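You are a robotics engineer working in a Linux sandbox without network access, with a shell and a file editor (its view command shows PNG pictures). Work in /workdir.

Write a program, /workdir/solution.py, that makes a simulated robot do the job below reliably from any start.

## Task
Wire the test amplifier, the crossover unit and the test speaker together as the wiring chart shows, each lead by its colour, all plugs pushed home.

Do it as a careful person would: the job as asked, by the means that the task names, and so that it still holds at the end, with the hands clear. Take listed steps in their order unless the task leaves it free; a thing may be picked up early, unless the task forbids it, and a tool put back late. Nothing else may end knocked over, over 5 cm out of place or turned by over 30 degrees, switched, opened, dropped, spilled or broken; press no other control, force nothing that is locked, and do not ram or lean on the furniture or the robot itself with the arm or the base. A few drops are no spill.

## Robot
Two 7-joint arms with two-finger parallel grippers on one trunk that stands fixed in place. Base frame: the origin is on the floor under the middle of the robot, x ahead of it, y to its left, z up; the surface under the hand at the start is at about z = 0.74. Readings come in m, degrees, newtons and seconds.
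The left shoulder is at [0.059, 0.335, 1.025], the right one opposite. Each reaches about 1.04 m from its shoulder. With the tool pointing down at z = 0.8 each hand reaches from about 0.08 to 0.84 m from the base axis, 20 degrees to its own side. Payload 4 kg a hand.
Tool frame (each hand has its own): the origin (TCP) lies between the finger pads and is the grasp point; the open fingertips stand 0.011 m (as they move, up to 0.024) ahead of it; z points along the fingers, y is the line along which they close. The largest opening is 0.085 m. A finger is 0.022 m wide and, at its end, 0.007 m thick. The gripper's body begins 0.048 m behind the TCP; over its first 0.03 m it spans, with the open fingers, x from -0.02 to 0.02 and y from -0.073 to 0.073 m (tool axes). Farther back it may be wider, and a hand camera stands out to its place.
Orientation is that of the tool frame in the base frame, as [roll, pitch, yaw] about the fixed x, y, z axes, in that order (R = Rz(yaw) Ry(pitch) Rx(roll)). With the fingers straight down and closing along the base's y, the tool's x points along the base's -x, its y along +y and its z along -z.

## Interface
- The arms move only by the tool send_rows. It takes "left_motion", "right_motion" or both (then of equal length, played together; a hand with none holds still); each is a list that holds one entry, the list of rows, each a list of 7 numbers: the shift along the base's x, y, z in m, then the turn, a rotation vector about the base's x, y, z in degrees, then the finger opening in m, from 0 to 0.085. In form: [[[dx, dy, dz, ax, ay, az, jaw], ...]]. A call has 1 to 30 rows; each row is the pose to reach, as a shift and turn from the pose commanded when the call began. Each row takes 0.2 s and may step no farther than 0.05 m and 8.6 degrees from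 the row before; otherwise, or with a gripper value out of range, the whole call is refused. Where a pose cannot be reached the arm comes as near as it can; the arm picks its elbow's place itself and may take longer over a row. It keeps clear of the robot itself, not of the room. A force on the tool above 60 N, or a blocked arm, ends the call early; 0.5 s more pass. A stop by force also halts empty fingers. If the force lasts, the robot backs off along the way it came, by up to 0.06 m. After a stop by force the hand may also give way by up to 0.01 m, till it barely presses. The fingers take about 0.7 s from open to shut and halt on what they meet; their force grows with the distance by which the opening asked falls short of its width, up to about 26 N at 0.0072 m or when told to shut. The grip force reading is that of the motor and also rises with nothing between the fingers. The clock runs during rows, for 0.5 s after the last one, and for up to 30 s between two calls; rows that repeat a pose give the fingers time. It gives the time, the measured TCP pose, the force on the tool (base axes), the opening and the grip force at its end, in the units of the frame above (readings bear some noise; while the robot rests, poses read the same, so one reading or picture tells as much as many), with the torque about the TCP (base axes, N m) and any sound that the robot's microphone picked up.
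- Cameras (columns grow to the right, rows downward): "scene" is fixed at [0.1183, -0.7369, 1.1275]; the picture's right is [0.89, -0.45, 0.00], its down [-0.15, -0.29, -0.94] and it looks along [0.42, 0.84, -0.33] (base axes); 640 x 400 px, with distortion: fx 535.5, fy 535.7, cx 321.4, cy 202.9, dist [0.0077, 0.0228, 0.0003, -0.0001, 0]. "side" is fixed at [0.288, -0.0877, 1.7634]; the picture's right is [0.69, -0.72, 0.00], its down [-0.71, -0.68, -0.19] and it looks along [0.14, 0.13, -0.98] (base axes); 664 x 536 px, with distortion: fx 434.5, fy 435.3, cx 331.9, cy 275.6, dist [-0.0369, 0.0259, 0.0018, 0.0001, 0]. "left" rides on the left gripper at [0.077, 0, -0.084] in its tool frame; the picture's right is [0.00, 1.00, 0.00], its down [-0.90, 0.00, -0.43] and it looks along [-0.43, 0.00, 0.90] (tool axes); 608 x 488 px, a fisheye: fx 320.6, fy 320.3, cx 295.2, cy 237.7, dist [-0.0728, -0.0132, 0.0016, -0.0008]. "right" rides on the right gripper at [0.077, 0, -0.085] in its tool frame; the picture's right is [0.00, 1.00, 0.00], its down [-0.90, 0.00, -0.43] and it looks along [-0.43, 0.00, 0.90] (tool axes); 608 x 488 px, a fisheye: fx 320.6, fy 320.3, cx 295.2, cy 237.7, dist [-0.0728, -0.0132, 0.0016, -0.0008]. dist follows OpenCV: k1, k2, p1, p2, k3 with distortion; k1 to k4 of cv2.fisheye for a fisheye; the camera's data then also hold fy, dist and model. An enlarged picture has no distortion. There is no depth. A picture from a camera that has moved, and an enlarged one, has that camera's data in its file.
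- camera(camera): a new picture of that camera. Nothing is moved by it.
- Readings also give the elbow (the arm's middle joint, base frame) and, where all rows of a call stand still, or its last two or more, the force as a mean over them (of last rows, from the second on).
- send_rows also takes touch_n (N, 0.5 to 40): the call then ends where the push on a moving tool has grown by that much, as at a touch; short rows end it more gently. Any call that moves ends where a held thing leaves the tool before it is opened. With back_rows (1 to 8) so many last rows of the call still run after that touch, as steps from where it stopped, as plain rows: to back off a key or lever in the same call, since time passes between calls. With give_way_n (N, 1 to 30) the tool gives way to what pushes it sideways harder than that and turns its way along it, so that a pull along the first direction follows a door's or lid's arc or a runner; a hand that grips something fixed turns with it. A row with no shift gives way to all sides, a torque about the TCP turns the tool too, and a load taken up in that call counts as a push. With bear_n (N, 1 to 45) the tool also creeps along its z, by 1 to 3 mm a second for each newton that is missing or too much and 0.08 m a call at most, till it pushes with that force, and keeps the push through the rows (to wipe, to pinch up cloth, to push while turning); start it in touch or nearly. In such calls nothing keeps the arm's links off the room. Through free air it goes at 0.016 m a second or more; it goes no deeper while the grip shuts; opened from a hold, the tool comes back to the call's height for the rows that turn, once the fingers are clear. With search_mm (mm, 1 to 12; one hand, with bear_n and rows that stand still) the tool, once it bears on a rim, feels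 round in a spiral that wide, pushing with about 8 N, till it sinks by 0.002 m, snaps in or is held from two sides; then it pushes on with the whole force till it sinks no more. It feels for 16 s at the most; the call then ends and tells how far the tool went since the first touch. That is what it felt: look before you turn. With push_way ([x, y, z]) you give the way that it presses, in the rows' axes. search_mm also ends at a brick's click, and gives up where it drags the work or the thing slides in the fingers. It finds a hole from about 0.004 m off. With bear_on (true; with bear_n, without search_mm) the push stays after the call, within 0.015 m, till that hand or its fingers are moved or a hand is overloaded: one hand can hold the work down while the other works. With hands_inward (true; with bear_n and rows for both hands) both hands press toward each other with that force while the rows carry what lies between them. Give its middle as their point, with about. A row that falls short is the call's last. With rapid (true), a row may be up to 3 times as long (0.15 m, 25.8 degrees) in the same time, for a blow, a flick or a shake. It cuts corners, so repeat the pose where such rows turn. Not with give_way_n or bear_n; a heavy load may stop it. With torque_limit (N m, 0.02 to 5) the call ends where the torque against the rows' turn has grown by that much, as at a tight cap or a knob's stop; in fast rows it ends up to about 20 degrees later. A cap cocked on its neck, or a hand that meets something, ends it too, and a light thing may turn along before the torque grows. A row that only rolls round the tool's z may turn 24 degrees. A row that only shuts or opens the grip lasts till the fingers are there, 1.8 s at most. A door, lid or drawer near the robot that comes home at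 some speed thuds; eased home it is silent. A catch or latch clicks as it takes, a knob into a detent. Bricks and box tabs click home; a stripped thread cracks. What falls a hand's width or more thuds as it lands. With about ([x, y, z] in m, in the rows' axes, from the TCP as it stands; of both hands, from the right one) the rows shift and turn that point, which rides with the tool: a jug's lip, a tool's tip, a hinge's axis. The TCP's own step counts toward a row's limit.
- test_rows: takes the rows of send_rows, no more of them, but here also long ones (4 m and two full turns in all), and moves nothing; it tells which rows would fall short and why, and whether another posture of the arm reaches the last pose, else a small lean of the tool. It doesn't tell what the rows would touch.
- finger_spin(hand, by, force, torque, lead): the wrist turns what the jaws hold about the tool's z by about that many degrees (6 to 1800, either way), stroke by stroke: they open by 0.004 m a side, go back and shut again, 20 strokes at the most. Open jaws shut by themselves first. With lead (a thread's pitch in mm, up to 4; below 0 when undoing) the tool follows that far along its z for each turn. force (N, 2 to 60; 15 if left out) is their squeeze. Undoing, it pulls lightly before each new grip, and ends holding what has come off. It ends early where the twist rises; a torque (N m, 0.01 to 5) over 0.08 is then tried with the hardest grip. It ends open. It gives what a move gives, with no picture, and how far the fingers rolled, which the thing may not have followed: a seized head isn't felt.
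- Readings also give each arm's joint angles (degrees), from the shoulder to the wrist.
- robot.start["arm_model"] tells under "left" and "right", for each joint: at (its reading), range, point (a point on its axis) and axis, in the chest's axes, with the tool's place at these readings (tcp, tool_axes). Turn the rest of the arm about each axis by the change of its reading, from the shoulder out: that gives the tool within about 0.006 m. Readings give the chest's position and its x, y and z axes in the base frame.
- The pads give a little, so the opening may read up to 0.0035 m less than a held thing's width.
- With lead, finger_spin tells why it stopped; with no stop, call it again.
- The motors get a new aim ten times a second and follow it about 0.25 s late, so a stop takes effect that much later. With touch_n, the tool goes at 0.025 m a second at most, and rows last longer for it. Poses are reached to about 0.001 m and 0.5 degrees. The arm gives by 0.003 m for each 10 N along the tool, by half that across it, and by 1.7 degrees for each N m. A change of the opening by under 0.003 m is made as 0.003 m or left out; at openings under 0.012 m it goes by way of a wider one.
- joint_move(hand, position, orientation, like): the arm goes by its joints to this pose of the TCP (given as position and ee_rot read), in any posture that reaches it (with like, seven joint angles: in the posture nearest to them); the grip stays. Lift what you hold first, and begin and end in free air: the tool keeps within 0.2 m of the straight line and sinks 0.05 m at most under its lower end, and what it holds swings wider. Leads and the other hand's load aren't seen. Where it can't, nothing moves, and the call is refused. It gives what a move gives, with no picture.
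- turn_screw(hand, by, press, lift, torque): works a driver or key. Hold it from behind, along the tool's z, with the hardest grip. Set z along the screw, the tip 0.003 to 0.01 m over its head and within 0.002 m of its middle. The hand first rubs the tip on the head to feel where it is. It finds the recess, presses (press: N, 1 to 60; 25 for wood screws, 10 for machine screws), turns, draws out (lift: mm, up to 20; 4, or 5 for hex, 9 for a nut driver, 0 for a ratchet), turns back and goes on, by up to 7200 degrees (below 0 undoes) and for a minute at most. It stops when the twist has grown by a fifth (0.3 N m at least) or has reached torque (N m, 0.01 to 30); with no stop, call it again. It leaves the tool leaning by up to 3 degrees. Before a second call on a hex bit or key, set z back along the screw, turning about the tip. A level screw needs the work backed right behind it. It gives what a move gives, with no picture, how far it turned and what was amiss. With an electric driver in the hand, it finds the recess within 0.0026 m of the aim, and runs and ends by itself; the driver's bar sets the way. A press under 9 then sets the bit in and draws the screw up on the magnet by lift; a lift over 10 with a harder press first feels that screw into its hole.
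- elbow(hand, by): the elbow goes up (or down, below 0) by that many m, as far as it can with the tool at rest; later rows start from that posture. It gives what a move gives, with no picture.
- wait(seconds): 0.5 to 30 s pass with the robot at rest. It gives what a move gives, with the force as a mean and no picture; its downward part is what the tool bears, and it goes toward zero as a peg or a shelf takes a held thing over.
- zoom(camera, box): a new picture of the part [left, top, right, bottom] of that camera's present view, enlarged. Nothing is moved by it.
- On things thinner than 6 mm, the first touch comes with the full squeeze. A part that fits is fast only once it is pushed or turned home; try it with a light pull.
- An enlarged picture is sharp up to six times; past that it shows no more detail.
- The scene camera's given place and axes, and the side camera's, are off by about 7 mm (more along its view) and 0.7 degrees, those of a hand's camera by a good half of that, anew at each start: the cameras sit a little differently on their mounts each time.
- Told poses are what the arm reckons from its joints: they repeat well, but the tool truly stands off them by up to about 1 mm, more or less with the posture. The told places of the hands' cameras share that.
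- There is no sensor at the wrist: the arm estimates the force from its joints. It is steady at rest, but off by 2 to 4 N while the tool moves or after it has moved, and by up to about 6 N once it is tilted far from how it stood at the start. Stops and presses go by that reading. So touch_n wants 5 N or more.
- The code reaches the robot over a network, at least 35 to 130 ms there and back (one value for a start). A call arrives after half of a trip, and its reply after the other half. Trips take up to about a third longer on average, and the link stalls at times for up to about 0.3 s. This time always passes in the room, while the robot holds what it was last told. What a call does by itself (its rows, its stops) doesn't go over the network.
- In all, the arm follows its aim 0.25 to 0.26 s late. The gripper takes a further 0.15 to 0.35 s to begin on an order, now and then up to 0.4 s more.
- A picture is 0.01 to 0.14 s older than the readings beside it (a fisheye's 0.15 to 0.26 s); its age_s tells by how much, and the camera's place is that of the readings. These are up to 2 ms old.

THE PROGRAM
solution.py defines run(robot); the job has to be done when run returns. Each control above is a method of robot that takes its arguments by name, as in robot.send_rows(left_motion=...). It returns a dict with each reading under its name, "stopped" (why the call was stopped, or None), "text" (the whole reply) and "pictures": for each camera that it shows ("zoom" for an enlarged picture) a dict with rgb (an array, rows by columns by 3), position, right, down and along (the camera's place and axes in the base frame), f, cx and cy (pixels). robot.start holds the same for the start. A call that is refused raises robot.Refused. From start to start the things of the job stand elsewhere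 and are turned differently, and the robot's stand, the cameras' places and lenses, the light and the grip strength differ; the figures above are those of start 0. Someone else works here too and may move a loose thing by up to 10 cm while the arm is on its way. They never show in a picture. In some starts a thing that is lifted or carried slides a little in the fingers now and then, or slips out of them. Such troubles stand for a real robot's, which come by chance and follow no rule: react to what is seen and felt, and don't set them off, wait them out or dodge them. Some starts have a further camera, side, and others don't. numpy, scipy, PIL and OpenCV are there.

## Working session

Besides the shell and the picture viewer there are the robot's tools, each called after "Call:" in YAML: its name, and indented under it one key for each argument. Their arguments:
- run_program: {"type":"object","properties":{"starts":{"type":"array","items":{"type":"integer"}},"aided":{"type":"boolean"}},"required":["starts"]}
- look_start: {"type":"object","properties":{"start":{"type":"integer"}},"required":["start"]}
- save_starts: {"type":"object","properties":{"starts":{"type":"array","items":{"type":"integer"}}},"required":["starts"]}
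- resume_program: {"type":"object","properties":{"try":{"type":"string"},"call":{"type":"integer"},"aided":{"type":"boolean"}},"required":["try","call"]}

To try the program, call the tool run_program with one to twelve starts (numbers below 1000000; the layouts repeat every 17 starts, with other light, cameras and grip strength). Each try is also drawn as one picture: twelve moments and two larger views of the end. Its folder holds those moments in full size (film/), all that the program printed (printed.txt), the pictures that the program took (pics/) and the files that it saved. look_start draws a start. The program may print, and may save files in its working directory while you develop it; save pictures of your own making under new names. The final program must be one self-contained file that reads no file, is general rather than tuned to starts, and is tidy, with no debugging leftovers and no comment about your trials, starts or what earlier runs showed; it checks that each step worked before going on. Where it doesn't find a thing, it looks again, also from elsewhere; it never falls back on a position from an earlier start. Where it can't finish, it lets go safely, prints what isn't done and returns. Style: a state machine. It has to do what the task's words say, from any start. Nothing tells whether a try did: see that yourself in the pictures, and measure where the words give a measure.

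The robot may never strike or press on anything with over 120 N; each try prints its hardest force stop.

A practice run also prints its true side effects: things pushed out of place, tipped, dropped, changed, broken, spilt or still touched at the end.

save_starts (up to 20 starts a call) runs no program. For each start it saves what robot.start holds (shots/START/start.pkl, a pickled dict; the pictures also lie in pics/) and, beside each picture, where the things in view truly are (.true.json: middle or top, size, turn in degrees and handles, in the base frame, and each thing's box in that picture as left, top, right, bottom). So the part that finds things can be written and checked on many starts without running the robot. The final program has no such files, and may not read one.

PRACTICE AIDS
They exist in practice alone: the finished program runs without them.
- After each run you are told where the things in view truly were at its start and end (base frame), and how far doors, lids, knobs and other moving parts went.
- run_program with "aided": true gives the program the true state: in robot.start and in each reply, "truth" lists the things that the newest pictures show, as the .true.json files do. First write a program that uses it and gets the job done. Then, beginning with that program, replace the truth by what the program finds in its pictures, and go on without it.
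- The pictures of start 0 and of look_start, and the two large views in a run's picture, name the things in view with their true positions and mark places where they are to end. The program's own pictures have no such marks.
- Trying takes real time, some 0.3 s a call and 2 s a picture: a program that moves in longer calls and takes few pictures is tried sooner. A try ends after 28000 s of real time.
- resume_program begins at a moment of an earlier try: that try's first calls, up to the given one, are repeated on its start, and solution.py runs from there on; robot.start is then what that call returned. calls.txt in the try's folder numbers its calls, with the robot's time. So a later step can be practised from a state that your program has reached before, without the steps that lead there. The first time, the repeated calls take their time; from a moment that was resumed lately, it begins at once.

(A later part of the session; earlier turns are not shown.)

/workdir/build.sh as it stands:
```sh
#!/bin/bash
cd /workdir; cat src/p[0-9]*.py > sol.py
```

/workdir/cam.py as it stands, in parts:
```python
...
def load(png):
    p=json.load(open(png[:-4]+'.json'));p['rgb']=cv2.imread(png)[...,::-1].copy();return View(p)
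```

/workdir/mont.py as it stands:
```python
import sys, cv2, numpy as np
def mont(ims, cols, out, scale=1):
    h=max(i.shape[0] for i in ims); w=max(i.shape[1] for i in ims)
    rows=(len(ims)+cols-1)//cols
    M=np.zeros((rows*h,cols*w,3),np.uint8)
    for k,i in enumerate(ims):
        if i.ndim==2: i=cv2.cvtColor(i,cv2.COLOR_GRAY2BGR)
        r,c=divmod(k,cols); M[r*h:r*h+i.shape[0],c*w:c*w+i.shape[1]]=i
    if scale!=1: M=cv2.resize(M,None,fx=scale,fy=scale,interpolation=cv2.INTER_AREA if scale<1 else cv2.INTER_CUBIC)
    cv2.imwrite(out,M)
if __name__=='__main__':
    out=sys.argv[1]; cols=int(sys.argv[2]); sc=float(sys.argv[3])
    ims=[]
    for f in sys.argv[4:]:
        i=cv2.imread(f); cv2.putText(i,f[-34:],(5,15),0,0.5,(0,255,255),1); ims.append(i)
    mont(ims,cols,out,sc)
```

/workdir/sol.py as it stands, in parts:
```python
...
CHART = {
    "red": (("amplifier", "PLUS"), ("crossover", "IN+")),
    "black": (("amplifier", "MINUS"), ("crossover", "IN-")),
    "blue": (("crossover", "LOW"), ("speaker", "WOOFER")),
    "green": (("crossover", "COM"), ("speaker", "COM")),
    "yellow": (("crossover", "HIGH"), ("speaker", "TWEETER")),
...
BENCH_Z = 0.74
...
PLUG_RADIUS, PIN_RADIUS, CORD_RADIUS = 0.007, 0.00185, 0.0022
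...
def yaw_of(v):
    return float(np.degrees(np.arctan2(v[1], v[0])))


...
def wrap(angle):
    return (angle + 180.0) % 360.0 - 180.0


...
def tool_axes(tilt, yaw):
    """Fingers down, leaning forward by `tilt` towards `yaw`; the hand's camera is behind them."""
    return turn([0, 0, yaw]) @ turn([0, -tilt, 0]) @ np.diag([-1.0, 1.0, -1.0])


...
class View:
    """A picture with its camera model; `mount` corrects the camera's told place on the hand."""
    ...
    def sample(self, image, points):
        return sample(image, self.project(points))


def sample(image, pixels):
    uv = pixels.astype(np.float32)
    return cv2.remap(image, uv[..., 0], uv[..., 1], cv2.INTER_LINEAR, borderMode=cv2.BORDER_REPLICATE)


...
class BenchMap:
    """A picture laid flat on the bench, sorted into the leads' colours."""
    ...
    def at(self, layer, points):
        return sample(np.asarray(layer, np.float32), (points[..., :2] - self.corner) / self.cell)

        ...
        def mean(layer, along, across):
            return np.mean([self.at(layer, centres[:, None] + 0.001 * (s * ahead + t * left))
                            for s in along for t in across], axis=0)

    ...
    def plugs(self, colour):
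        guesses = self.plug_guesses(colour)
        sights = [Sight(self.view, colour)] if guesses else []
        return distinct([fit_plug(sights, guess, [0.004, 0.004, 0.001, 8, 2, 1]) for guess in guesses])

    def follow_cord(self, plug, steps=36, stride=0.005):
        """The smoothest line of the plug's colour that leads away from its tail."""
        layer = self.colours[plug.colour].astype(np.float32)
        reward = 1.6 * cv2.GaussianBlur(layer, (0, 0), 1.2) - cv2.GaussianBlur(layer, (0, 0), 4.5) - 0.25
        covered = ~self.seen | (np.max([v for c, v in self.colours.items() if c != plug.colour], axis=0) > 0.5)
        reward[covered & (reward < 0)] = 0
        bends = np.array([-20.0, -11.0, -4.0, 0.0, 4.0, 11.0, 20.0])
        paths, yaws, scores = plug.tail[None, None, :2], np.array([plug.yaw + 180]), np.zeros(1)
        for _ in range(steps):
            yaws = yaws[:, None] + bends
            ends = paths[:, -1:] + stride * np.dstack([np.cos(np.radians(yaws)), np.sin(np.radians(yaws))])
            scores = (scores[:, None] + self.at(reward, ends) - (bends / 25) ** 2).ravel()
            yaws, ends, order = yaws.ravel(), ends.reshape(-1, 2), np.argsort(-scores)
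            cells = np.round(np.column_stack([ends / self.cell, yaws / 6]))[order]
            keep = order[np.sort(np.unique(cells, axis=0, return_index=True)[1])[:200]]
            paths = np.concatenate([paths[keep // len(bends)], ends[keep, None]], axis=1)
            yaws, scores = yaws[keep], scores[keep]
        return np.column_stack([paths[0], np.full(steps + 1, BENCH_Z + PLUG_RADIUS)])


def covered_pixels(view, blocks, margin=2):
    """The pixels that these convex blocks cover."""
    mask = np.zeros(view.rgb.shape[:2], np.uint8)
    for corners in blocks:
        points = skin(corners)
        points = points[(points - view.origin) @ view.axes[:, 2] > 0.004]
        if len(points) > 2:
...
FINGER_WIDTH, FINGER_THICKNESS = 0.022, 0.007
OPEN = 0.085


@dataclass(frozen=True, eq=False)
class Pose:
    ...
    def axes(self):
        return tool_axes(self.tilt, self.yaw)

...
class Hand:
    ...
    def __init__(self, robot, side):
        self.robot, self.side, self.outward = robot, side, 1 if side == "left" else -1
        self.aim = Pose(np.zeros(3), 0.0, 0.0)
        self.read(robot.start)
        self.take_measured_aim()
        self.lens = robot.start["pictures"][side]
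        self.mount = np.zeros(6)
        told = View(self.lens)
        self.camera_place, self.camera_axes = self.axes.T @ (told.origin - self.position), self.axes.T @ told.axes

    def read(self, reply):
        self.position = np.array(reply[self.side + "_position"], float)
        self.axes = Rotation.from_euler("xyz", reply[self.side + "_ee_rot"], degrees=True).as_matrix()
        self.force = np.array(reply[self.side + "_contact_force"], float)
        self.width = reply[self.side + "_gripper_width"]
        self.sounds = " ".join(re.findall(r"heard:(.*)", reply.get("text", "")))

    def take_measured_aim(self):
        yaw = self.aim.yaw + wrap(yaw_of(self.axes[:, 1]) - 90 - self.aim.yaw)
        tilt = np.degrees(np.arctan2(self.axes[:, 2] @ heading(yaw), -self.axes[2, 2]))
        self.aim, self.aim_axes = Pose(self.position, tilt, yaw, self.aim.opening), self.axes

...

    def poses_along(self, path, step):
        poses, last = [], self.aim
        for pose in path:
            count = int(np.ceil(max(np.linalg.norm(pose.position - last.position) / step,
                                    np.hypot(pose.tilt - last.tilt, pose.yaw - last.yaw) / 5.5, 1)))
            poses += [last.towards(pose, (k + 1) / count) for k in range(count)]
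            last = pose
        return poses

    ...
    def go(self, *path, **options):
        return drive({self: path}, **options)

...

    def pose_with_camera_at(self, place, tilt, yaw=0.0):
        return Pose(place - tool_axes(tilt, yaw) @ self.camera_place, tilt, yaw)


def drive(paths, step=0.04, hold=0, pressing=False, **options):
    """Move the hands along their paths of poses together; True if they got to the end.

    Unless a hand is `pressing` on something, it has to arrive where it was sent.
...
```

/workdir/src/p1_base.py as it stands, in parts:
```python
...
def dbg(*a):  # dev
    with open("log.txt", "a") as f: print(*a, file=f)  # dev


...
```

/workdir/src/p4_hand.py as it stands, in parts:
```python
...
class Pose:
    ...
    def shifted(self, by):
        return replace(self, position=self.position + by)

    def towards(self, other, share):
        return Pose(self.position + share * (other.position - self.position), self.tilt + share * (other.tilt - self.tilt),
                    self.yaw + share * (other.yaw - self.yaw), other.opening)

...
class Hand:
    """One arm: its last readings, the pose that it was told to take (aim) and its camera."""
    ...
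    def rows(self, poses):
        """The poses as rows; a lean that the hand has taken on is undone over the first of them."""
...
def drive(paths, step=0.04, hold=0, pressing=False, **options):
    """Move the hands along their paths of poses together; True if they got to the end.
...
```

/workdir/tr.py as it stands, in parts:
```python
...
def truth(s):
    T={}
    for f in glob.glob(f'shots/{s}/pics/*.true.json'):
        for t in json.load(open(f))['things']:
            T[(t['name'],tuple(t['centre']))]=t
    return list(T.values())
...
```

View /workdir/view/a.png

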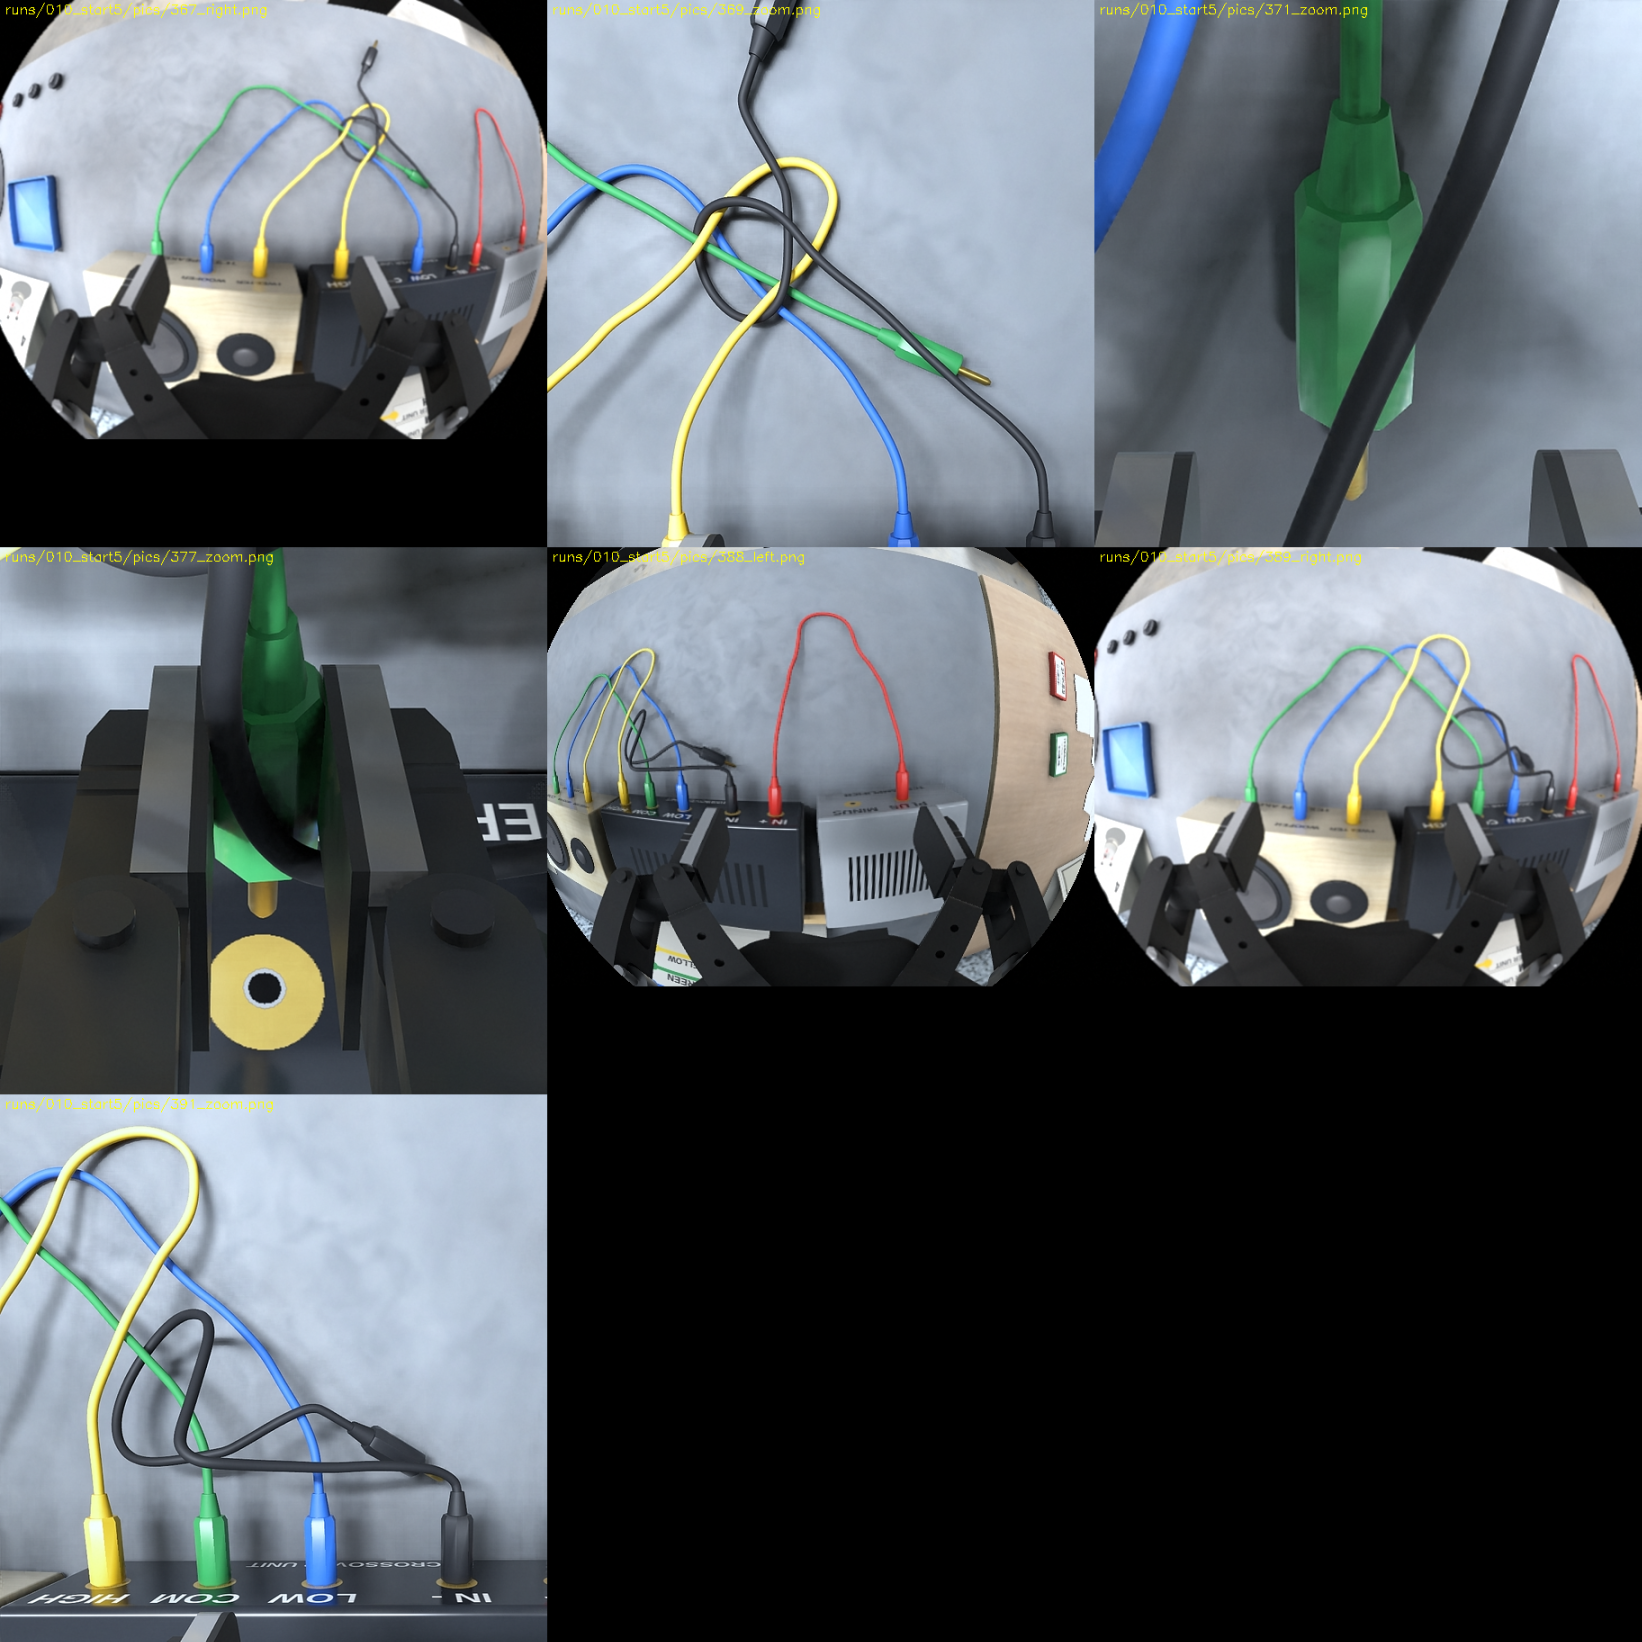

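```bash
cd /workdir && cat > ex7.py <<'E'
def run(robot):
    L, R = Hand(robot, "left"), Hand(robot, "right")
    drive({L: [Pose(np.array([0.52, 0.2, 0.9]), -15, 0)], R: [Pose(np.array([0.35, -0.6, 1.0]), 0, 0)]}, hold=2)
    first = True
    for x in (0.36, 0.5, 0.6, 0.69):
        for y in (-0.3, -0.2, -0.1, 0.0, 0.15, 0.3, 0.45):
            line = ""
            for yaw in (-120, -90, -75, -60, -45, -30, 0, 45, 90, 135, 180, 225):
                tgt = Pose(np.array([x, y, 0.767]), 15, yaw, 0.03)
                over = tgt.shifted([0, 0, 0.12])
                poses = [L.aim.towards(over, k / 6) for k in range(1, 7)] + [tgt]
                r = robot.test_rows(left_motion=[L.rows(poses)])
                if first: print({k: v for k, v in r.items() if k != "pictures"})
                first = False
                dbg(x, y, yaw, r["text"])
    print("done")
E
cat src/p1_base.py src/p2_sock.py src/p3_plug.py src/p4_hand.py ex7.py > solution.py; cat src/p2_sock.py
```

```text
# ---------------------------------------------------------------------------------------------------
# Units and their sockets
# ---------------------------------------------------------------------------------------------------

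@dataclass
class Unit:
    name: str
    middle: np.ndarray      # of the front panel, at the sockets' height
    yaw: float              # the way in which plugs go in

    @property
    def inward(self):
        return heading(self.yaw)

    @property
    def left(self):
        return heading(self.yaw + 90)

    def socket(self, label):
        return self.middle + self.left * PANELS[self.name][2][label]

    def corners(self):
        width, height, _ = PANELS[self.name]
        local = block((0, UNIT_DEPTH), (-width / 2, width / 2), (BENCH_Z - SOCKET_Z, BENCH_Z - SOCKET_Z + height))
        return self.middle + local @ turn([0, 0, self.yaw]).T

    def distance(self, points):
        """From the unit's box; below zero inside it."""
        width, height, _ = PANELS[self.name]
        d = np.asarray(points) - self.middle
        out = np.stack([np.abs(d @ self.inward - UNIT_DEPTH / 2) - UNIT_DEPTH / 2,
                        np.abs(d @ self.left) - width / 2,
                        d[..., 2] + SOCKET_Z - BENCH_Z - height], -1)
        return np.linalg.norm(np.maximum(out, 0), axis=-1) + np.minimum(out.max(-1), 0)


def ring_kernel(inner, outer, cell, half, sector=None):
    y, x = np.mgrid[-half:half + 1, -half:half + 1] * cell
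    r = np.hypot(x, y)
    kernel = np.clip((outer - r) / cell + 0.5, 0, 1) * np.clip((r - inner) / cell + 0.5 + (inner == 0), 0, 1)
    if sector is not None:
        kernel *= np.cos(np.arctan2(y, x) - np.radians(sector)) > 0.7
    return (kernel / kernel.sum()).astype(np.float32)


def ring_score(logs, cell, sectors=(0, 90, 180, 270)):
    """Above 1 where an upright picture of a panel shows a gold ring round a dark hole."""
    half = int(0.013 / cell)
    gold, light = goldness(logs), logs[..., 0]
    hole = cv2.filter2D(light, -1, ring_kernel(0, 0.0015, cell, half))
    score = np.full(gold.shape, np.inf, np.float32)
    for sector in sectors:
        ring = ring_kernel(0.0042, 0.0078, cell, half, sector)
        rim = cv2.filter2D(gold, -1, ring - ring_kernel(0.0102, 0.0128, cell, half, sector))
        score = np.minimum(score, np.minimum(rim / 0.08, (cv2.filter2D(light, -1, ring) - hole) / 0.12))
    return score


def panel_points(middle, left, half_width, half_height, cell):
    across = np.arange(-round(half_width / cell), round(half_width / cell) + 1) * cell
    down = np.arange(-round(half_height / cell), round(half_height / cell) + 1) * cell
    return middle - across[None, :, None] * left - down[:, None, None] * UP


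def hole_centre(view, guess, left, reach):
    """The middle of the dark hole within `reach` of `guess`, on the panel through it, and its contrast."""
    cell, half = 0.0002, 22
    light = view.sample(view.rgb, panel_points(guess, left, reach + half * cell, reach + half * cell, cell))
    kernel = ring_kernel(HOLE_RADIUS, 0.0042, cell, half) - ring_kernel(0, HOLE_RADIUS, cell, half)
    light = light[..., :2].mean(-1, dtype=np.float32)
    score = cv2.filter2D(light, -1, kernel)[half:-half, half:-half]
    row, col = strongest(score)
    middle = (score.shape[0] - 1) / 2
    around = light[half + int(row) - 16:half + int(row) + 17, half + int(col) - 16:half + int(col) + 17]
    point = guess - (col - middle) * cell * left - (row - middle) * cell * UP
    return point, float(score.max() / (np.percentile(around, 80) + 5))


def find_rings(view):
    """Pixels of the empty sockets in a picture, from a sweep of upright planes over the bench."""
    logs, cell, left = log_colours(view.rgb), 0.001, np.array([0.0, 1.0, 0.0])
    found = []
    for ahead in np.geomspace(0.08, 0.62, 42):
        points = panel_points(np.array([view.origin[0] + ahead, view.origin[1], SOCKET_Z]), left,
                              min(1.3 * np.hypot(ahead, view.origin[2] - SOCKET_Z), 0.5), 0.024, cell)
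        score = ring_score(view.sample(logs, points), cell)
        peaks = (score > 1) & (score == ndimage.maximum_filter(score, 9)) & view.shows(points, 8)
        peaks[:13] = peaks[-13:] = False
        found += [(score[r, c], points[r, c]) for r, c in zip(*np.nonzero(peaks))]
    pixels = []
    for _, point in sorted(found, key=lambda f: -f[0]):
        pixel = view.project(hole_centre(view, point, left, 0.002)[0])
        if all(np.linalg.norm(pixel - p) > 4 for p in pixels):
            pixels.append(pixel)
    return np.array(pixels).reshape(-1, 2)


def match_units(points, tolerance=0.009):
    """Units whose rows of sockets fit these points; the longest row is placed first."""
    units, free = {}, np.asarray(points)[:, :2]
    for name, (width, _, offsets) in PANELS.items():
        offsets = np.array(list(offsets.values()))
        best = None
        for i, j in np.argwhere(free[:, None, 1] > free[None, :, 1] + 0.03):
            span = free[i] - free[j]
            left = unit(span)
            if left[1] < 0.8:
                continue
            for a, b in np.argwhere(np.abs(offsets[:, None] - offsets - np.linalg.norm(span)) < tolerance):
                middle = (free[i] + free[j] - (offsets[a] + offsets[b]) * left) / 2
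                guess = Unit(name, np.append(middle, SOCKET_Z), yaw_of(left) - 90)
                if any(abs((guess.middle - u.middle) @ u.left) < (width + PANELS[u.name][0]) / 2 - 0.02
                       and abs((guess.middle - u.middle) @ u.inward) < UNIT_DEPTH for u in units.values()):
                    continue
                gaps = np.linalg.norm(middle + offsets[:, None, None] * left - free, axis=-1)
                seen = (gaps.min(1) < tolerance).sum()
                apart = min([np.linalg.norm(guess.middle - u.middle) for u in units.values()], default=0)
                score = seen + np.clip(1 - gaps / tolerance, 0, 1).sum() * 0.2 - 2 * apart
                if seen >= min(len(offsets), 4) and (best is None or score > best[0]):
                    best = score, guess, gaps.min(0) > 2 * tolerance
        if best:
            units[name], free = best[1], free[best[2]]
    return units


def label_rings(view, pixels, units, tolerance):
    """Which socket each ring of a picture is."""
    names = [(u.name, label) for u in units.values() for label in PANELS[u.name][2]]
    if not len(pixels):
        return []
    sockets = np.array([units[name].socket(label) for name, label in names])
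    gaps = np.linalg.norm(view.on_plane(pixels, SOCKET_Z * UP, UP)[:, None] - sockets, axis=-1)
    return [(names[k], pixels[gaps[:, k].argmin()]) for k in range(len(names)) if gaps[:, k].min() < tolerance]


def adjust(units, sightings, mounts):
    """Refine the units' places and the cameras' mounts together.

    `sightings` holds (hand, picture, labelled rings). Returns the units, the mounts and the typical miss in pixels.
    """
    hands, names = list(mounts), list(units)
    spread = np.array([0.004] * 3 + [0.4] * 3)

    def unpack(x):
        new_mounts = {h: x[6 * i:6 * i + 6] * spread for i, h in enumerate(hands)}
        shifts = x[6 * len(hands):].reshape(-1, 4)
        return {n: Unit(n, units[n].middle + 0.001 * s[:3], units[n].yaw + s[3])
                for n, s in zip(names, shifts)}, new_mounts

    def misses(x):
        new_units, new_mounts = unpack(x)
        return np.concatenate([
            (View(picture, new_mounts[hand]).project([new_units[n].socket(label) for (n, label), _ in rings])
             - [pixel for _, pixel in rings]).ravel() for hand, picture, rings in sightings if rings])

    def residuals(x):
        heights = [(u.middle[2] - SOCKET_Z) / 0.0007 for u in unpack(x)[0].values()]
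        return np.concatenate([misses(x), 0.5 * x[:6 * len(hands)], 0.5 * np.array(heights)])

    x = np.concatenate([mounts[h] / spread for h in hands] + [np.zeros(4 * len(names))])
    for loss in ("soft_l1", "cauchy"):
        x = least_squares(residuals, x, loss=loss, f_scale=0.8).x
    return *unpack(x), float(np.median(np.abs(misses(x))))
```

Call:
run_program:
  starts: [0]

```text
start 0: the program ran to its end; ended at 19 s after 337 calls; force stops 0; side effects: none; picture: runs/011_start0/film.png
truly, at the start (base frame, m): black lead middle [0.408, 0.124, 0.743]; black plug middle [0.528, 0.165, 0.747], turned -83.0 degrees; black plug middle [0.535, 0.117, 0.747], turned -83.0 degrees; red lead middle [0.433, 0.249, 0.743]; red plug middle [0.543, 0.313, 0.747], turned -71.0 degrees; red plug middle [0.559, 0.268, 0.747], turned -71.0 degrees; blue lead middle [0.357, -0.217, 0.743]; blue plug middle [0.482, -0.235, 0.747], turned -109.0 degrees; blue plug middle [0.467, -0.28, 0.747], turned -109.0 degrees; green lead middle [0.438, 0.03, 0.743]; green plug middle [0.561, 0.06, 0.747], turned -88.0 degrees; green plug middle [0.563, 0.012, 0.747], turned -88.0 degrees; yellow lead middle [0.329, -0.056, 0.743]; yellow plug middle [0.455, -0.045, 0.747], turned -96.0 degrees; yellow plug middle [0.45, -0.093, 0.747], turned -96.0 degrees; test speaker middle [0.685, -0.25, 0.786], turned -90.0 degrees
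truly, at the end (base frame, m): black lead middle [0.408, 0.124, 0.743]; black plug middle [0.528, 0.165, 0.747], turned -83.0 degrees; black plug middle [0.535, 0.117, 0.747], turned -83.0 degrees; red lead middle [0.433, 0.249, 0.743]; red plug middle [0.543, 0.313, 0.747], turned -71.0 degrees; red plug middle [0.559, 0.268, 0.747], turned -71.0 degrees; blue lead middle [0.357, -0.217, 0.743]; blue plug middle [0.482, -0.235, 0.747], turned -109.0 degrees; blue plug middle [0.467, -0.28, 0.747], turned -109.0 degrees; green lead middle [0.438, 0.03, 0.743]; green plug middle [0.561, 0.06, 0.747], turned -88.0 degrees; green plug middle [0.563, 0.012, 0.747], turned -88.0 degrees; yellow lead middle [0.329, -0.056, 0.743]; yellow plug middle [0.455, -0.045, 0.747], turned -96.0 degrees; yellow plug middle [0.45, -0.093, 0.747], turned -96.0 degrees; test amplifier middle [0.685, 0.245, 0.777], turned -90.0 degrees
{'stopped': None, 'text': 'left hand would fall short: row 5, 6, 7 (row 5: joint 7 at its end (1 is at the shoulder); short by 0.031 m and 8.0 degrees; another posture of the arm reaches the last pose)', 'left hand would fall short': 'row 5, 6, 7 (row 5: joint 7 at its end (1 is at the shoulder); short by 0.031 m and 8.0 degrees; another posture of the arm reaches the last pose)'}
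done
```

```bash
cd /workdir && python3 - <<'E'
import re,collections
T=collections.OrderedDict(); why=collections.Counter()
for l in open('runs/011_start0/log.txt'):
    if l.startswith(' '): continue
    p=l.split(' ',3)
    t=p[3]
    if 'fall short' not in t: c='.'
    else:
        m=re.search(r'\(row \d+: (.*?)[;(]',t); why[m.group(1)]+=1
        c={'joint 7 at its end ':'7'}.get(m.group(1), m.group(1)[0].upper() if not m.group(1).startswith('joint') else m.group(1)[6])
    T.setdefault((p[0],p[1]),[]).append(c)
print('        ',*['%4d'%y for y in (-120, -90, -75, -60, -45, -30, 0, 45, 90, 135, 180, 225)])
for k,v in T.items(): print('%4s %4s'%k,*['%4s'%c for c in v])
print(why)
E
grep -v "fall short" runs/011_start0/log.txt | sed -n 3,4p; cp sol.py solution.py
```

```text
         -120  -90  -75  -60  -45  -30    0   45   90  135  180  225
0.36 -0.3    7    .    .    .    .    .    .    4    4    4    4    7
0.36 -0.2    7    .    .    .    .    .    .    .    .    .    .    6
0.36 -0.1    7    .    .    .    .    .    .    .    .    .    .    6
0.36  0.0    6    .    .    .    .    .    .    .    .    .    .    6
0.36 0.15    6    .    .    .    .    .    .    .    .    .    .    6
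0.36  0.3    6    6    .    .    .    .    4    .    .    .    .    6
0.36 0.45    6    6    6    6    .    .    .    .    .    .    .    6
 0.5 -0.3    7    7    7    .    .    .    4    4    4    4    4    7
 0.5 -0.2    7    7    .    .    .    .    .    .    4    4    4    7
 0.5 -0.1    7    7    .    .    .    .    .    .    .    .    .    6
 0.5  0.0    6    7    .    .    .    .    .    .    .    .    .    6
 0.5 0.15    6    7    .    .    .    .    .    .    .    .    .    6
 0.5  0.3    6    6    6    .    .    .    .    .    .    .    .    6
 0.5 0.45    6    6    6    6    6    .    .    .    .    .    .    6
 0.6 -0.3    7    7    7    7    4    4    4    4    4    4    4    4
 0.6 -0.2    7    7    7    .    .    .    .    4    4    4    4    4
 0.6 -0.1    7    7    7    .    .    .    .    .    4    4    4    7
 0.6  0.0    7    7    7    .    .    .    .    .    .    .    .    7
 0.6 0.15    6    7    7    .    .    .    .    .    .    .    .    6
 0.6  0.3    6    6    6    7    .    .    .    .    .    .    .    6
 0.6 0.45    6    6    6    7    7    .    .    .    .    .    .    6
0.69 -0.3    7    7    7    7    4    4    4    4    4    4    4    4
0.69 -0.2    7    7    7    7    7    4    4    4    4    4    4    4
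0.69 -0.1    7    7    7    7    .    .    .    4    4    4    4    4
0.69  0.0    7    7    7    7    .    .    .    .    4    4    4    7
0.69 0.15    7    7    7    7    .    .    .    .    .    4    4    6
0.69  0.3    6    7    7    7    7    .    .    .    .    .    .    6
0.69 0.45    7    6    6    7    7    7    .    .    .    .    .    6
Counter({'joint 7 at its end ': 65, 'joint 4 at its end ': 53, 'joint 6, 7 at its end ': 45, 'joint 4, 7 at its end ': 1})
0.36 -0.3 -90 every row is in reach
0.36 -0.3 -75 every row is in reach
```

```bash
cd /workdir && cat dv.py tr.py; python3 - <<'E'
import pickle
s=pickle.load(open('shots/3/start.pkl','rb'))
print([k for k in s]); print(s['chest position'], s['chest axes'])
for i in range(17):
    s=pickle.load(open(f'shots/{i}/start.pkl','rb')); print(i, s['chest position'], s['arm_model']['left']['point'][1], s['left_position'], s['left_joint angles'])
E
```

```text
import json, glob, cv2, numpy as np, pickle, time
from mont import mont
def pic(png):
    p=json.load(open(png[:-4]+'.json'));p['rgb']=cv2.imread(png)[...,::-1].copy();return p
def draw(im,v,plug,col=(0,255,0),r=0):
    import sol
    l,n,k=sol.outline(v,plug)
    for p in v.project(plug.surface(l)): cv2.circle(im,tuple(int(q) for q in np.round(p)),r,col,-1)
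import json,glob,pickle,numpy as np
def truth(s):
    T={}
    for f in glob.glob(f'shots/{s}/pics/*.true.json'):
        for t in json.load(open(f))['things']:
            T[(t['name'],tuple(t['centre']))]=t
    return list(T.values())
if __name__=='__main__':
  for s in range(17):
    d=pickle.load(open(f'shots/{s}/start.pkl','rb'))
    print('==',s,d['left_position'],d['right_position'],d['chest position'],d['left_ee_rot'],list(d['pictures']), d['pictures']['left']['rgb'].shape, d['pictures']['left']['f'], d['pictures']['left']['model'])
    T=truth(s)
    for t in sorted(T,key=lambda t:t['name']):
        if 'lead' in t['name'] or 'plug' in t['name']: continue
        print('  ',t['name'],t['centre'],t.get('size'),t.get('yaw'))
    print('   ',' '.join('%s(%.3f,%.3f,%.3f,%d)'%(t['name'][:3],*t['centre'],t['yaw']+90) for t in sorted(T,key=lambda t:-t['centre'][1]) if 'plug' in t['name']))
['stopped', 'text', 't', 'left_position', 'left_ee_rot', 'left_contact_force', 'left_moment', 'left_gripper_width', 'left_gripper_force', 'left_joint angles', 'left_elbow', 'right_position', 'right_ee_rot', 'right_contact_force', 'right_moment', 'right_gripper_width', 'right_gripper_force', 'right_joint angles', 'right_elbow', 'chest position', 'chest axes', 'pictures', 'arm_model']
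[0.0001, -0.0, 1.0248] [[1.0, 0.0004, 0.0], [-0.0004, 1.0, 0.0], [0.0, 0.0, 1.0]]
0 [0.0001, -0.0, 1.0248] [0.0585, 0.3352, 0.0] [0.4891, 0.2358, 1.0631] [-15.9, 23.1, -42.7, 80.7, 15.5, 82.1, 153.5]
1 [0.0, -0.0002, 1.0248] [0.0598, 0.3354, 0.0] [0.4912, 0.2317, 1.0685] [-1.8, 19.8, -21.2, 79.6, 7.1, 82.0, 160.8]
2 [0.0001, 0.0, 1.0249] [0.0601, 0.3354, 0.0] [0.4166, 0.1939, 1.0834] [1.4, 11.1, -23.8, 88.2, 4.5, 81.6, 154.5]
3 [0.0001, -0.0, 1.0248] [0.0605, 0.3354, 0.0] [0.4362, 0.1456, 1.0877] [4.8, 17.1, -29.5, 80.9, 8.4, 84.2, 145.9]
4 [0.0001, 0.0, 1.0248] [0.0582, 0.335, 0.0] [0.4892, 0.2379, 1.0146] [-20.0, 26.7, -48.6, 87.5, 20.4, 75.0, 148.9]
5 [-0.0001, 0.0, 1.025] [0.0606, 0.3353, 0.0] [0.4408, 0.1317, 1.0987] [6.9, 18.4, -29.7, 77.2, 9.1, 86.7, 144.2]
6 [0.0003, 0.0001, 1.0246] [0.0596, 0.3354, 0.0] [0.4347, 0.1499, 1.0502] [-4.4, 20.0, -42.3, 86.9, 13.7, 78.4, 141.1]
7 [0.0001, 0.0002, 1.0248] [0.0602, 0.3354, 0.0] [0.4332, 0.1536, 1.0588] [2.0, 17.1, -31.5, 86.5, 9.1, 78.8, 146.0]
8 [-0.0002, -0.0002, 1.0248] [0.06, 0.3354, 0.0] [0.525, 0.1406, 1.0087] [-0.4, 33.4, -39.6, 75.4, 21.0, 78.5, 141.3]
9 [-0.0001, 0.0001, 1.0249] [0.0592, 0.3353, 0.0] [0.4849, 0.2454, 1.0382] [-8.7, 20.3, -28.2, 85.8, 9.7, 76.3, 159.6]
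10 [0.0001, -0.0003, 1.0247] [0.0646, 0.3272, 0.0] [0.4217, 0.3449, 1.0825] [121.4, -46.0, 69.1, 93.7, 43.4, 102.0, 131.1]
11 [0.0002, -0.0001, 1.0246] [0.0589, 0.3353, 0.0] [0.4701, 0.2713, 1.0605] [-12.2, 16.7, -27.3, 86.0, 7.6, 79.1, 164.5]
12 [-0.0, -0.0001, 1.0248] [0.063, 0.3345, 0.0] [0.5108, 0.3397, 1.0742] [33.5, 24.5, 54.9, 79.1, -19.9, 86.5, -159.9]
13 [-0.0001, -0.0001, 1.0247] [0.0571, 0.3345, 0.0] [0.4137, 0.2006, 1.0889] [-32.9, 27.0, -81.8, 87.3, 26.8, 88.7, 131.5]
14 [0.0001, -0.0001, 1.0247] [0.0607, 0.3353, 0.0] [0.4356, 0.147, 1.1084] [7.6, 16.1, -25.3, 77.8, 6.8, 87.6, 147.7]
15 [0.0002, -0.0001, 1.0247] [0.0554, 0.3329, 0.0] [0.4219, 0.3431, 1.0876] [-58.0, 34.8, -96.0, 89.9, 34.7, 93.4, 143.1]
16 [0.0001, 0.0, 1.0248] [0.0603, 0.3354, 0.0] [0.4248, 0.1753, 1.0725] [3.1, 13.7, -25.4, 87.4, 5.9, 80.3, 151.1]
```

```bash
cd /workdir && cp -r src src_v1 && python3 - <<'E'
import re
p='src/p4_hand.py'; s=open(p).read()
s=s.replace('''OPEN = 0.085
''','''OPEN = 0.085
WRIST = 0.3095          # behind the tool point
POSTURE = [-10.0, 22.0, -35.0, 82.0, 14.0, 81.0, 155.0]     # elbow up, and the wrist free to turn outward
''')
s=s.replace('''        self.camera_place, self.camera_axes = self.axes.T @ (told.origin - self.position), self.axes.T @ told.axes
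''','''        self.camera_place, self.camera_axes = self.axes.T @ (told.origin - self.position), self.axes.T @ told.axes
        self.shoulder = np.add(robot.start["chest position"], robot.start["arm_model"][side]["point"][1])
''')
s=s.replace('''    def poses_along(self, path, step):
        poses, last = [], self.aim
        for pose in path:
            count = int(np.ceil(max(np.linalg.norm(pose.position - last.position) / step,
                                    np.hypot(pose.tilt - last.tilt, pose.yaw - last.yaw) / 5.5, 1)))
''','''    def take_posture(self, pose):
        """Go there by the joints, so that the arm can turn the hand the way that `strain` expects."""
        orientation = Rotation.from_matrix(pose.axes).as_euler("xyz", degrees=True)
        try:
            self.read(self.robot.joint_move(hand=self.side, position=pose.position.tolist(),
                                            orientation=orientation.tolist(), like=POSTURE))
        except self.robot.Refused as refusal:
            print(f"The {self.side} arm keeps its posture: {refusal}")
        self.aim = replace(self.aim, yaw=0.0)
        self.take_measured_aim()

    def strain(self, pose):
        """How far a pose lies outside the arm's easy range; zero inside it."""
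        arm = pose.position - WRIST * pose.axes[:, 2] - self.shoulder
        length, least_yaw = np.linalg.norm(arm), 0.6 * self.outward * yaw_of(arm) - 30
        return 10 * max(0.0, length - 0.705, 0.27 - length) + max(0.0, least_yaw - self.outward * pose.yaw) / 100

    def facing(self, yaw):
        """The same heading, as the wrist gets there most easily."""
        return self.outward * wrap(self.outward * yaw - 40) + self.outward * 40

    def can_follow(self, *path):
        rows = self.rows(self.poses_along(path, step=0.3, turn_step=45))
        text = self.robot.test_rows(**{self.side + "_motion": [rows]})["text"]
        if "fall short" in text: dbg("  unreachable", self.side, path[0].position.round(3), round(path[0].yaw), text)  # dev
        return "fall short" not in text

    def poses_along(self, path, step, turn_step=5.5):
        poses, last = [], self.aim
        for pose in path:
            count = int(np.ceil(max(np.linalg.norm(pose.position - last.position) / step,
                                    np.hypot(pose.tilt - last.tilt, pose.yaw - last.yaw) / turn_step, 1)))
''')
s=s.replace('''    def pose_with_camera_at(self, place, tilt, yaw=0.0):
        return Pose(place - tool_axes(tilt, yaw) @ self.camera_place, tilt, yaw)
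''','''    def pose_with_camera_at(self, place, tilt, yaw=0.0):
        return Pose(place - tool_axes(tilt, yaw) @ self.camera_place, tilt, yaw)

    def pose_looking_down_from(self, place):
        """The hand leans back, as far as the arm allows, so that the camera looks straight down past the fingers."""
        return min((self.pose_with_camera_at(place, tilt) for tilt in (-15.0, -10.0, -5.0, 0.0)), key=self.strain)
''')
s+='''

def drive_both(poses):
    """Take the hands to these poses; where they get in each other's way, one after the other."""
    if not drive({hand: [pose] for hand, pose in poses.items()}, hold=2):
        for hand in sorted(poses, key=lambda h: h.outward * (h.position[1] - poses[h].position[1])):
            hand.go(poses[hand], hold=2)
'''
open(p,'w').write(s)

p='src/p3_plug.py'; s=open(p).read()
s=s.replace('''        return np.column_stack([paths[0], np.full(steps + 1, BENCH_Z + PLUG_RADIUS)])
''','''        return np.column_stack([paths[0], np.full(steps + 1, BENCH_Z + PLUG_RADIUS)])

    def lying_on(self, plug):
        """Over how many millimetres each other colour hides the plug's half of its lead."""
        cord = self.follow_cord(plug)
        line = (cord[:-1, None] + np.arange(0, 1, 0.2)[:, None] * np.diff(cord, axis=0)[:, None]).reshape(1, -1, 3)
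        hidden = self.at(self.colours[plug.colour], line) < 0.3
        return {colour: int(np.sum(hidden & (self.at(layer, line) > 0.8))) for colour, layer in self.colours.items()}
''')
open(p,'w').write(s)
E
./build.sh; cat > t4.py <<'E'
import sol, dv, sys, glob, numpy as np, cv2, pickle, time
from sol import *
from tr import truth
ims=[]
for st in range(17):
    s=pickle.load(open(f'shots/{st}/start.pkl','rb'))
    T=[t for t in truth(st) if 'plug' in t['name']]
    mid=np.mean([t['centre'] for t in T],axis=0)
    res={}
    row=[]
    for side,o in (('left',1),('right',-1)):
        v=View(s['pictures'][side]); b=BenchMap(v, mid+[-0.08,o*0.1,0],(0.2,0.28),[])
        im=b.view.sample(b.view.rgb,b.grid)[...,::-1].copy()
        for c in CHART:
            for p in b.plugs(c)[:2]:
                if p.quality<0.7: continue
                lo={k:v for k,v in b.lying_on(p).items() if v}
                if lo: res.setdefault(c,[]).append((side[0],lo))
                for q in np.round((b.follow_cord(p)[:,:2]-b.corner)/b.cell).astype(int): cv2.circle(im,(int(q[0]),int(q[1])),1,(255,0,255),-1)
        row.append(np.rot90(im[::-1]))
    print(st,res)
    if res: 
        im=np.ascontiguousarray(np.hstack(row)); cv2.putText(im,str(st),(5,20),0,0.8,(0,255,255),2); ims.append(im)
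ims+= [ims[0]*0]*(len(ims)%2)
cv2.imwrite('view/a.png',cv2.resize(np.vstack([np.hstack(ims[i:i+2]) for i in range(0,len(ims),2)]),None,fx=0.8,fy=0.8,interpolation=cv2.INTER_AREA))
E
python3 t4.py
```

```text
0 {}
1 {'green': [('l', {'black': 11})]}
2 {'black': [('l', {'green': 5}), ('r', {'green': 6}), ('r', {'yellow': 10})], 'green': [('l', {'black': 6})], 'yellow': [('l', {'black': 25})], 'blue': [('r', {'yellow': 2}), ('r', {'yellow': 4})]}
3 {'black': [('l', {'green': 6}), ('r', {'green': 7})], 'green': [('l', {'black': 2})]}
4 {'green': [('l', {'yellow': 11}), ('r', {'yellow': 12}), ('r', {'yellow': 2})]}
5 {'black': [('l', {'green': 9}), ('r', {'green': 8})], 'green': [('l', {'black': 11}), ('r', {'black': 16})]}
6 {}
7 {}
8 {'green': [('l', {'yellow': 8}), ('r', {'yellow': 10})]}
9 {}
10 {'yellow': [('l', {'black': 8})]}
11 {'black': [('l', {'green': 9})], 'green': [('l', {'black': 5}), ('l', {'black': 4}), ('r', {'black': 1}), ('r', {'black': 10})]}
12 {}
13 {}
14 {'green': [('l', {'yellow': 12})]}
15 {}
16 {'yellow': [('l', {'black': 10}), ('r', {'blue': 2}), ('r', {'blue': 4})]}
```

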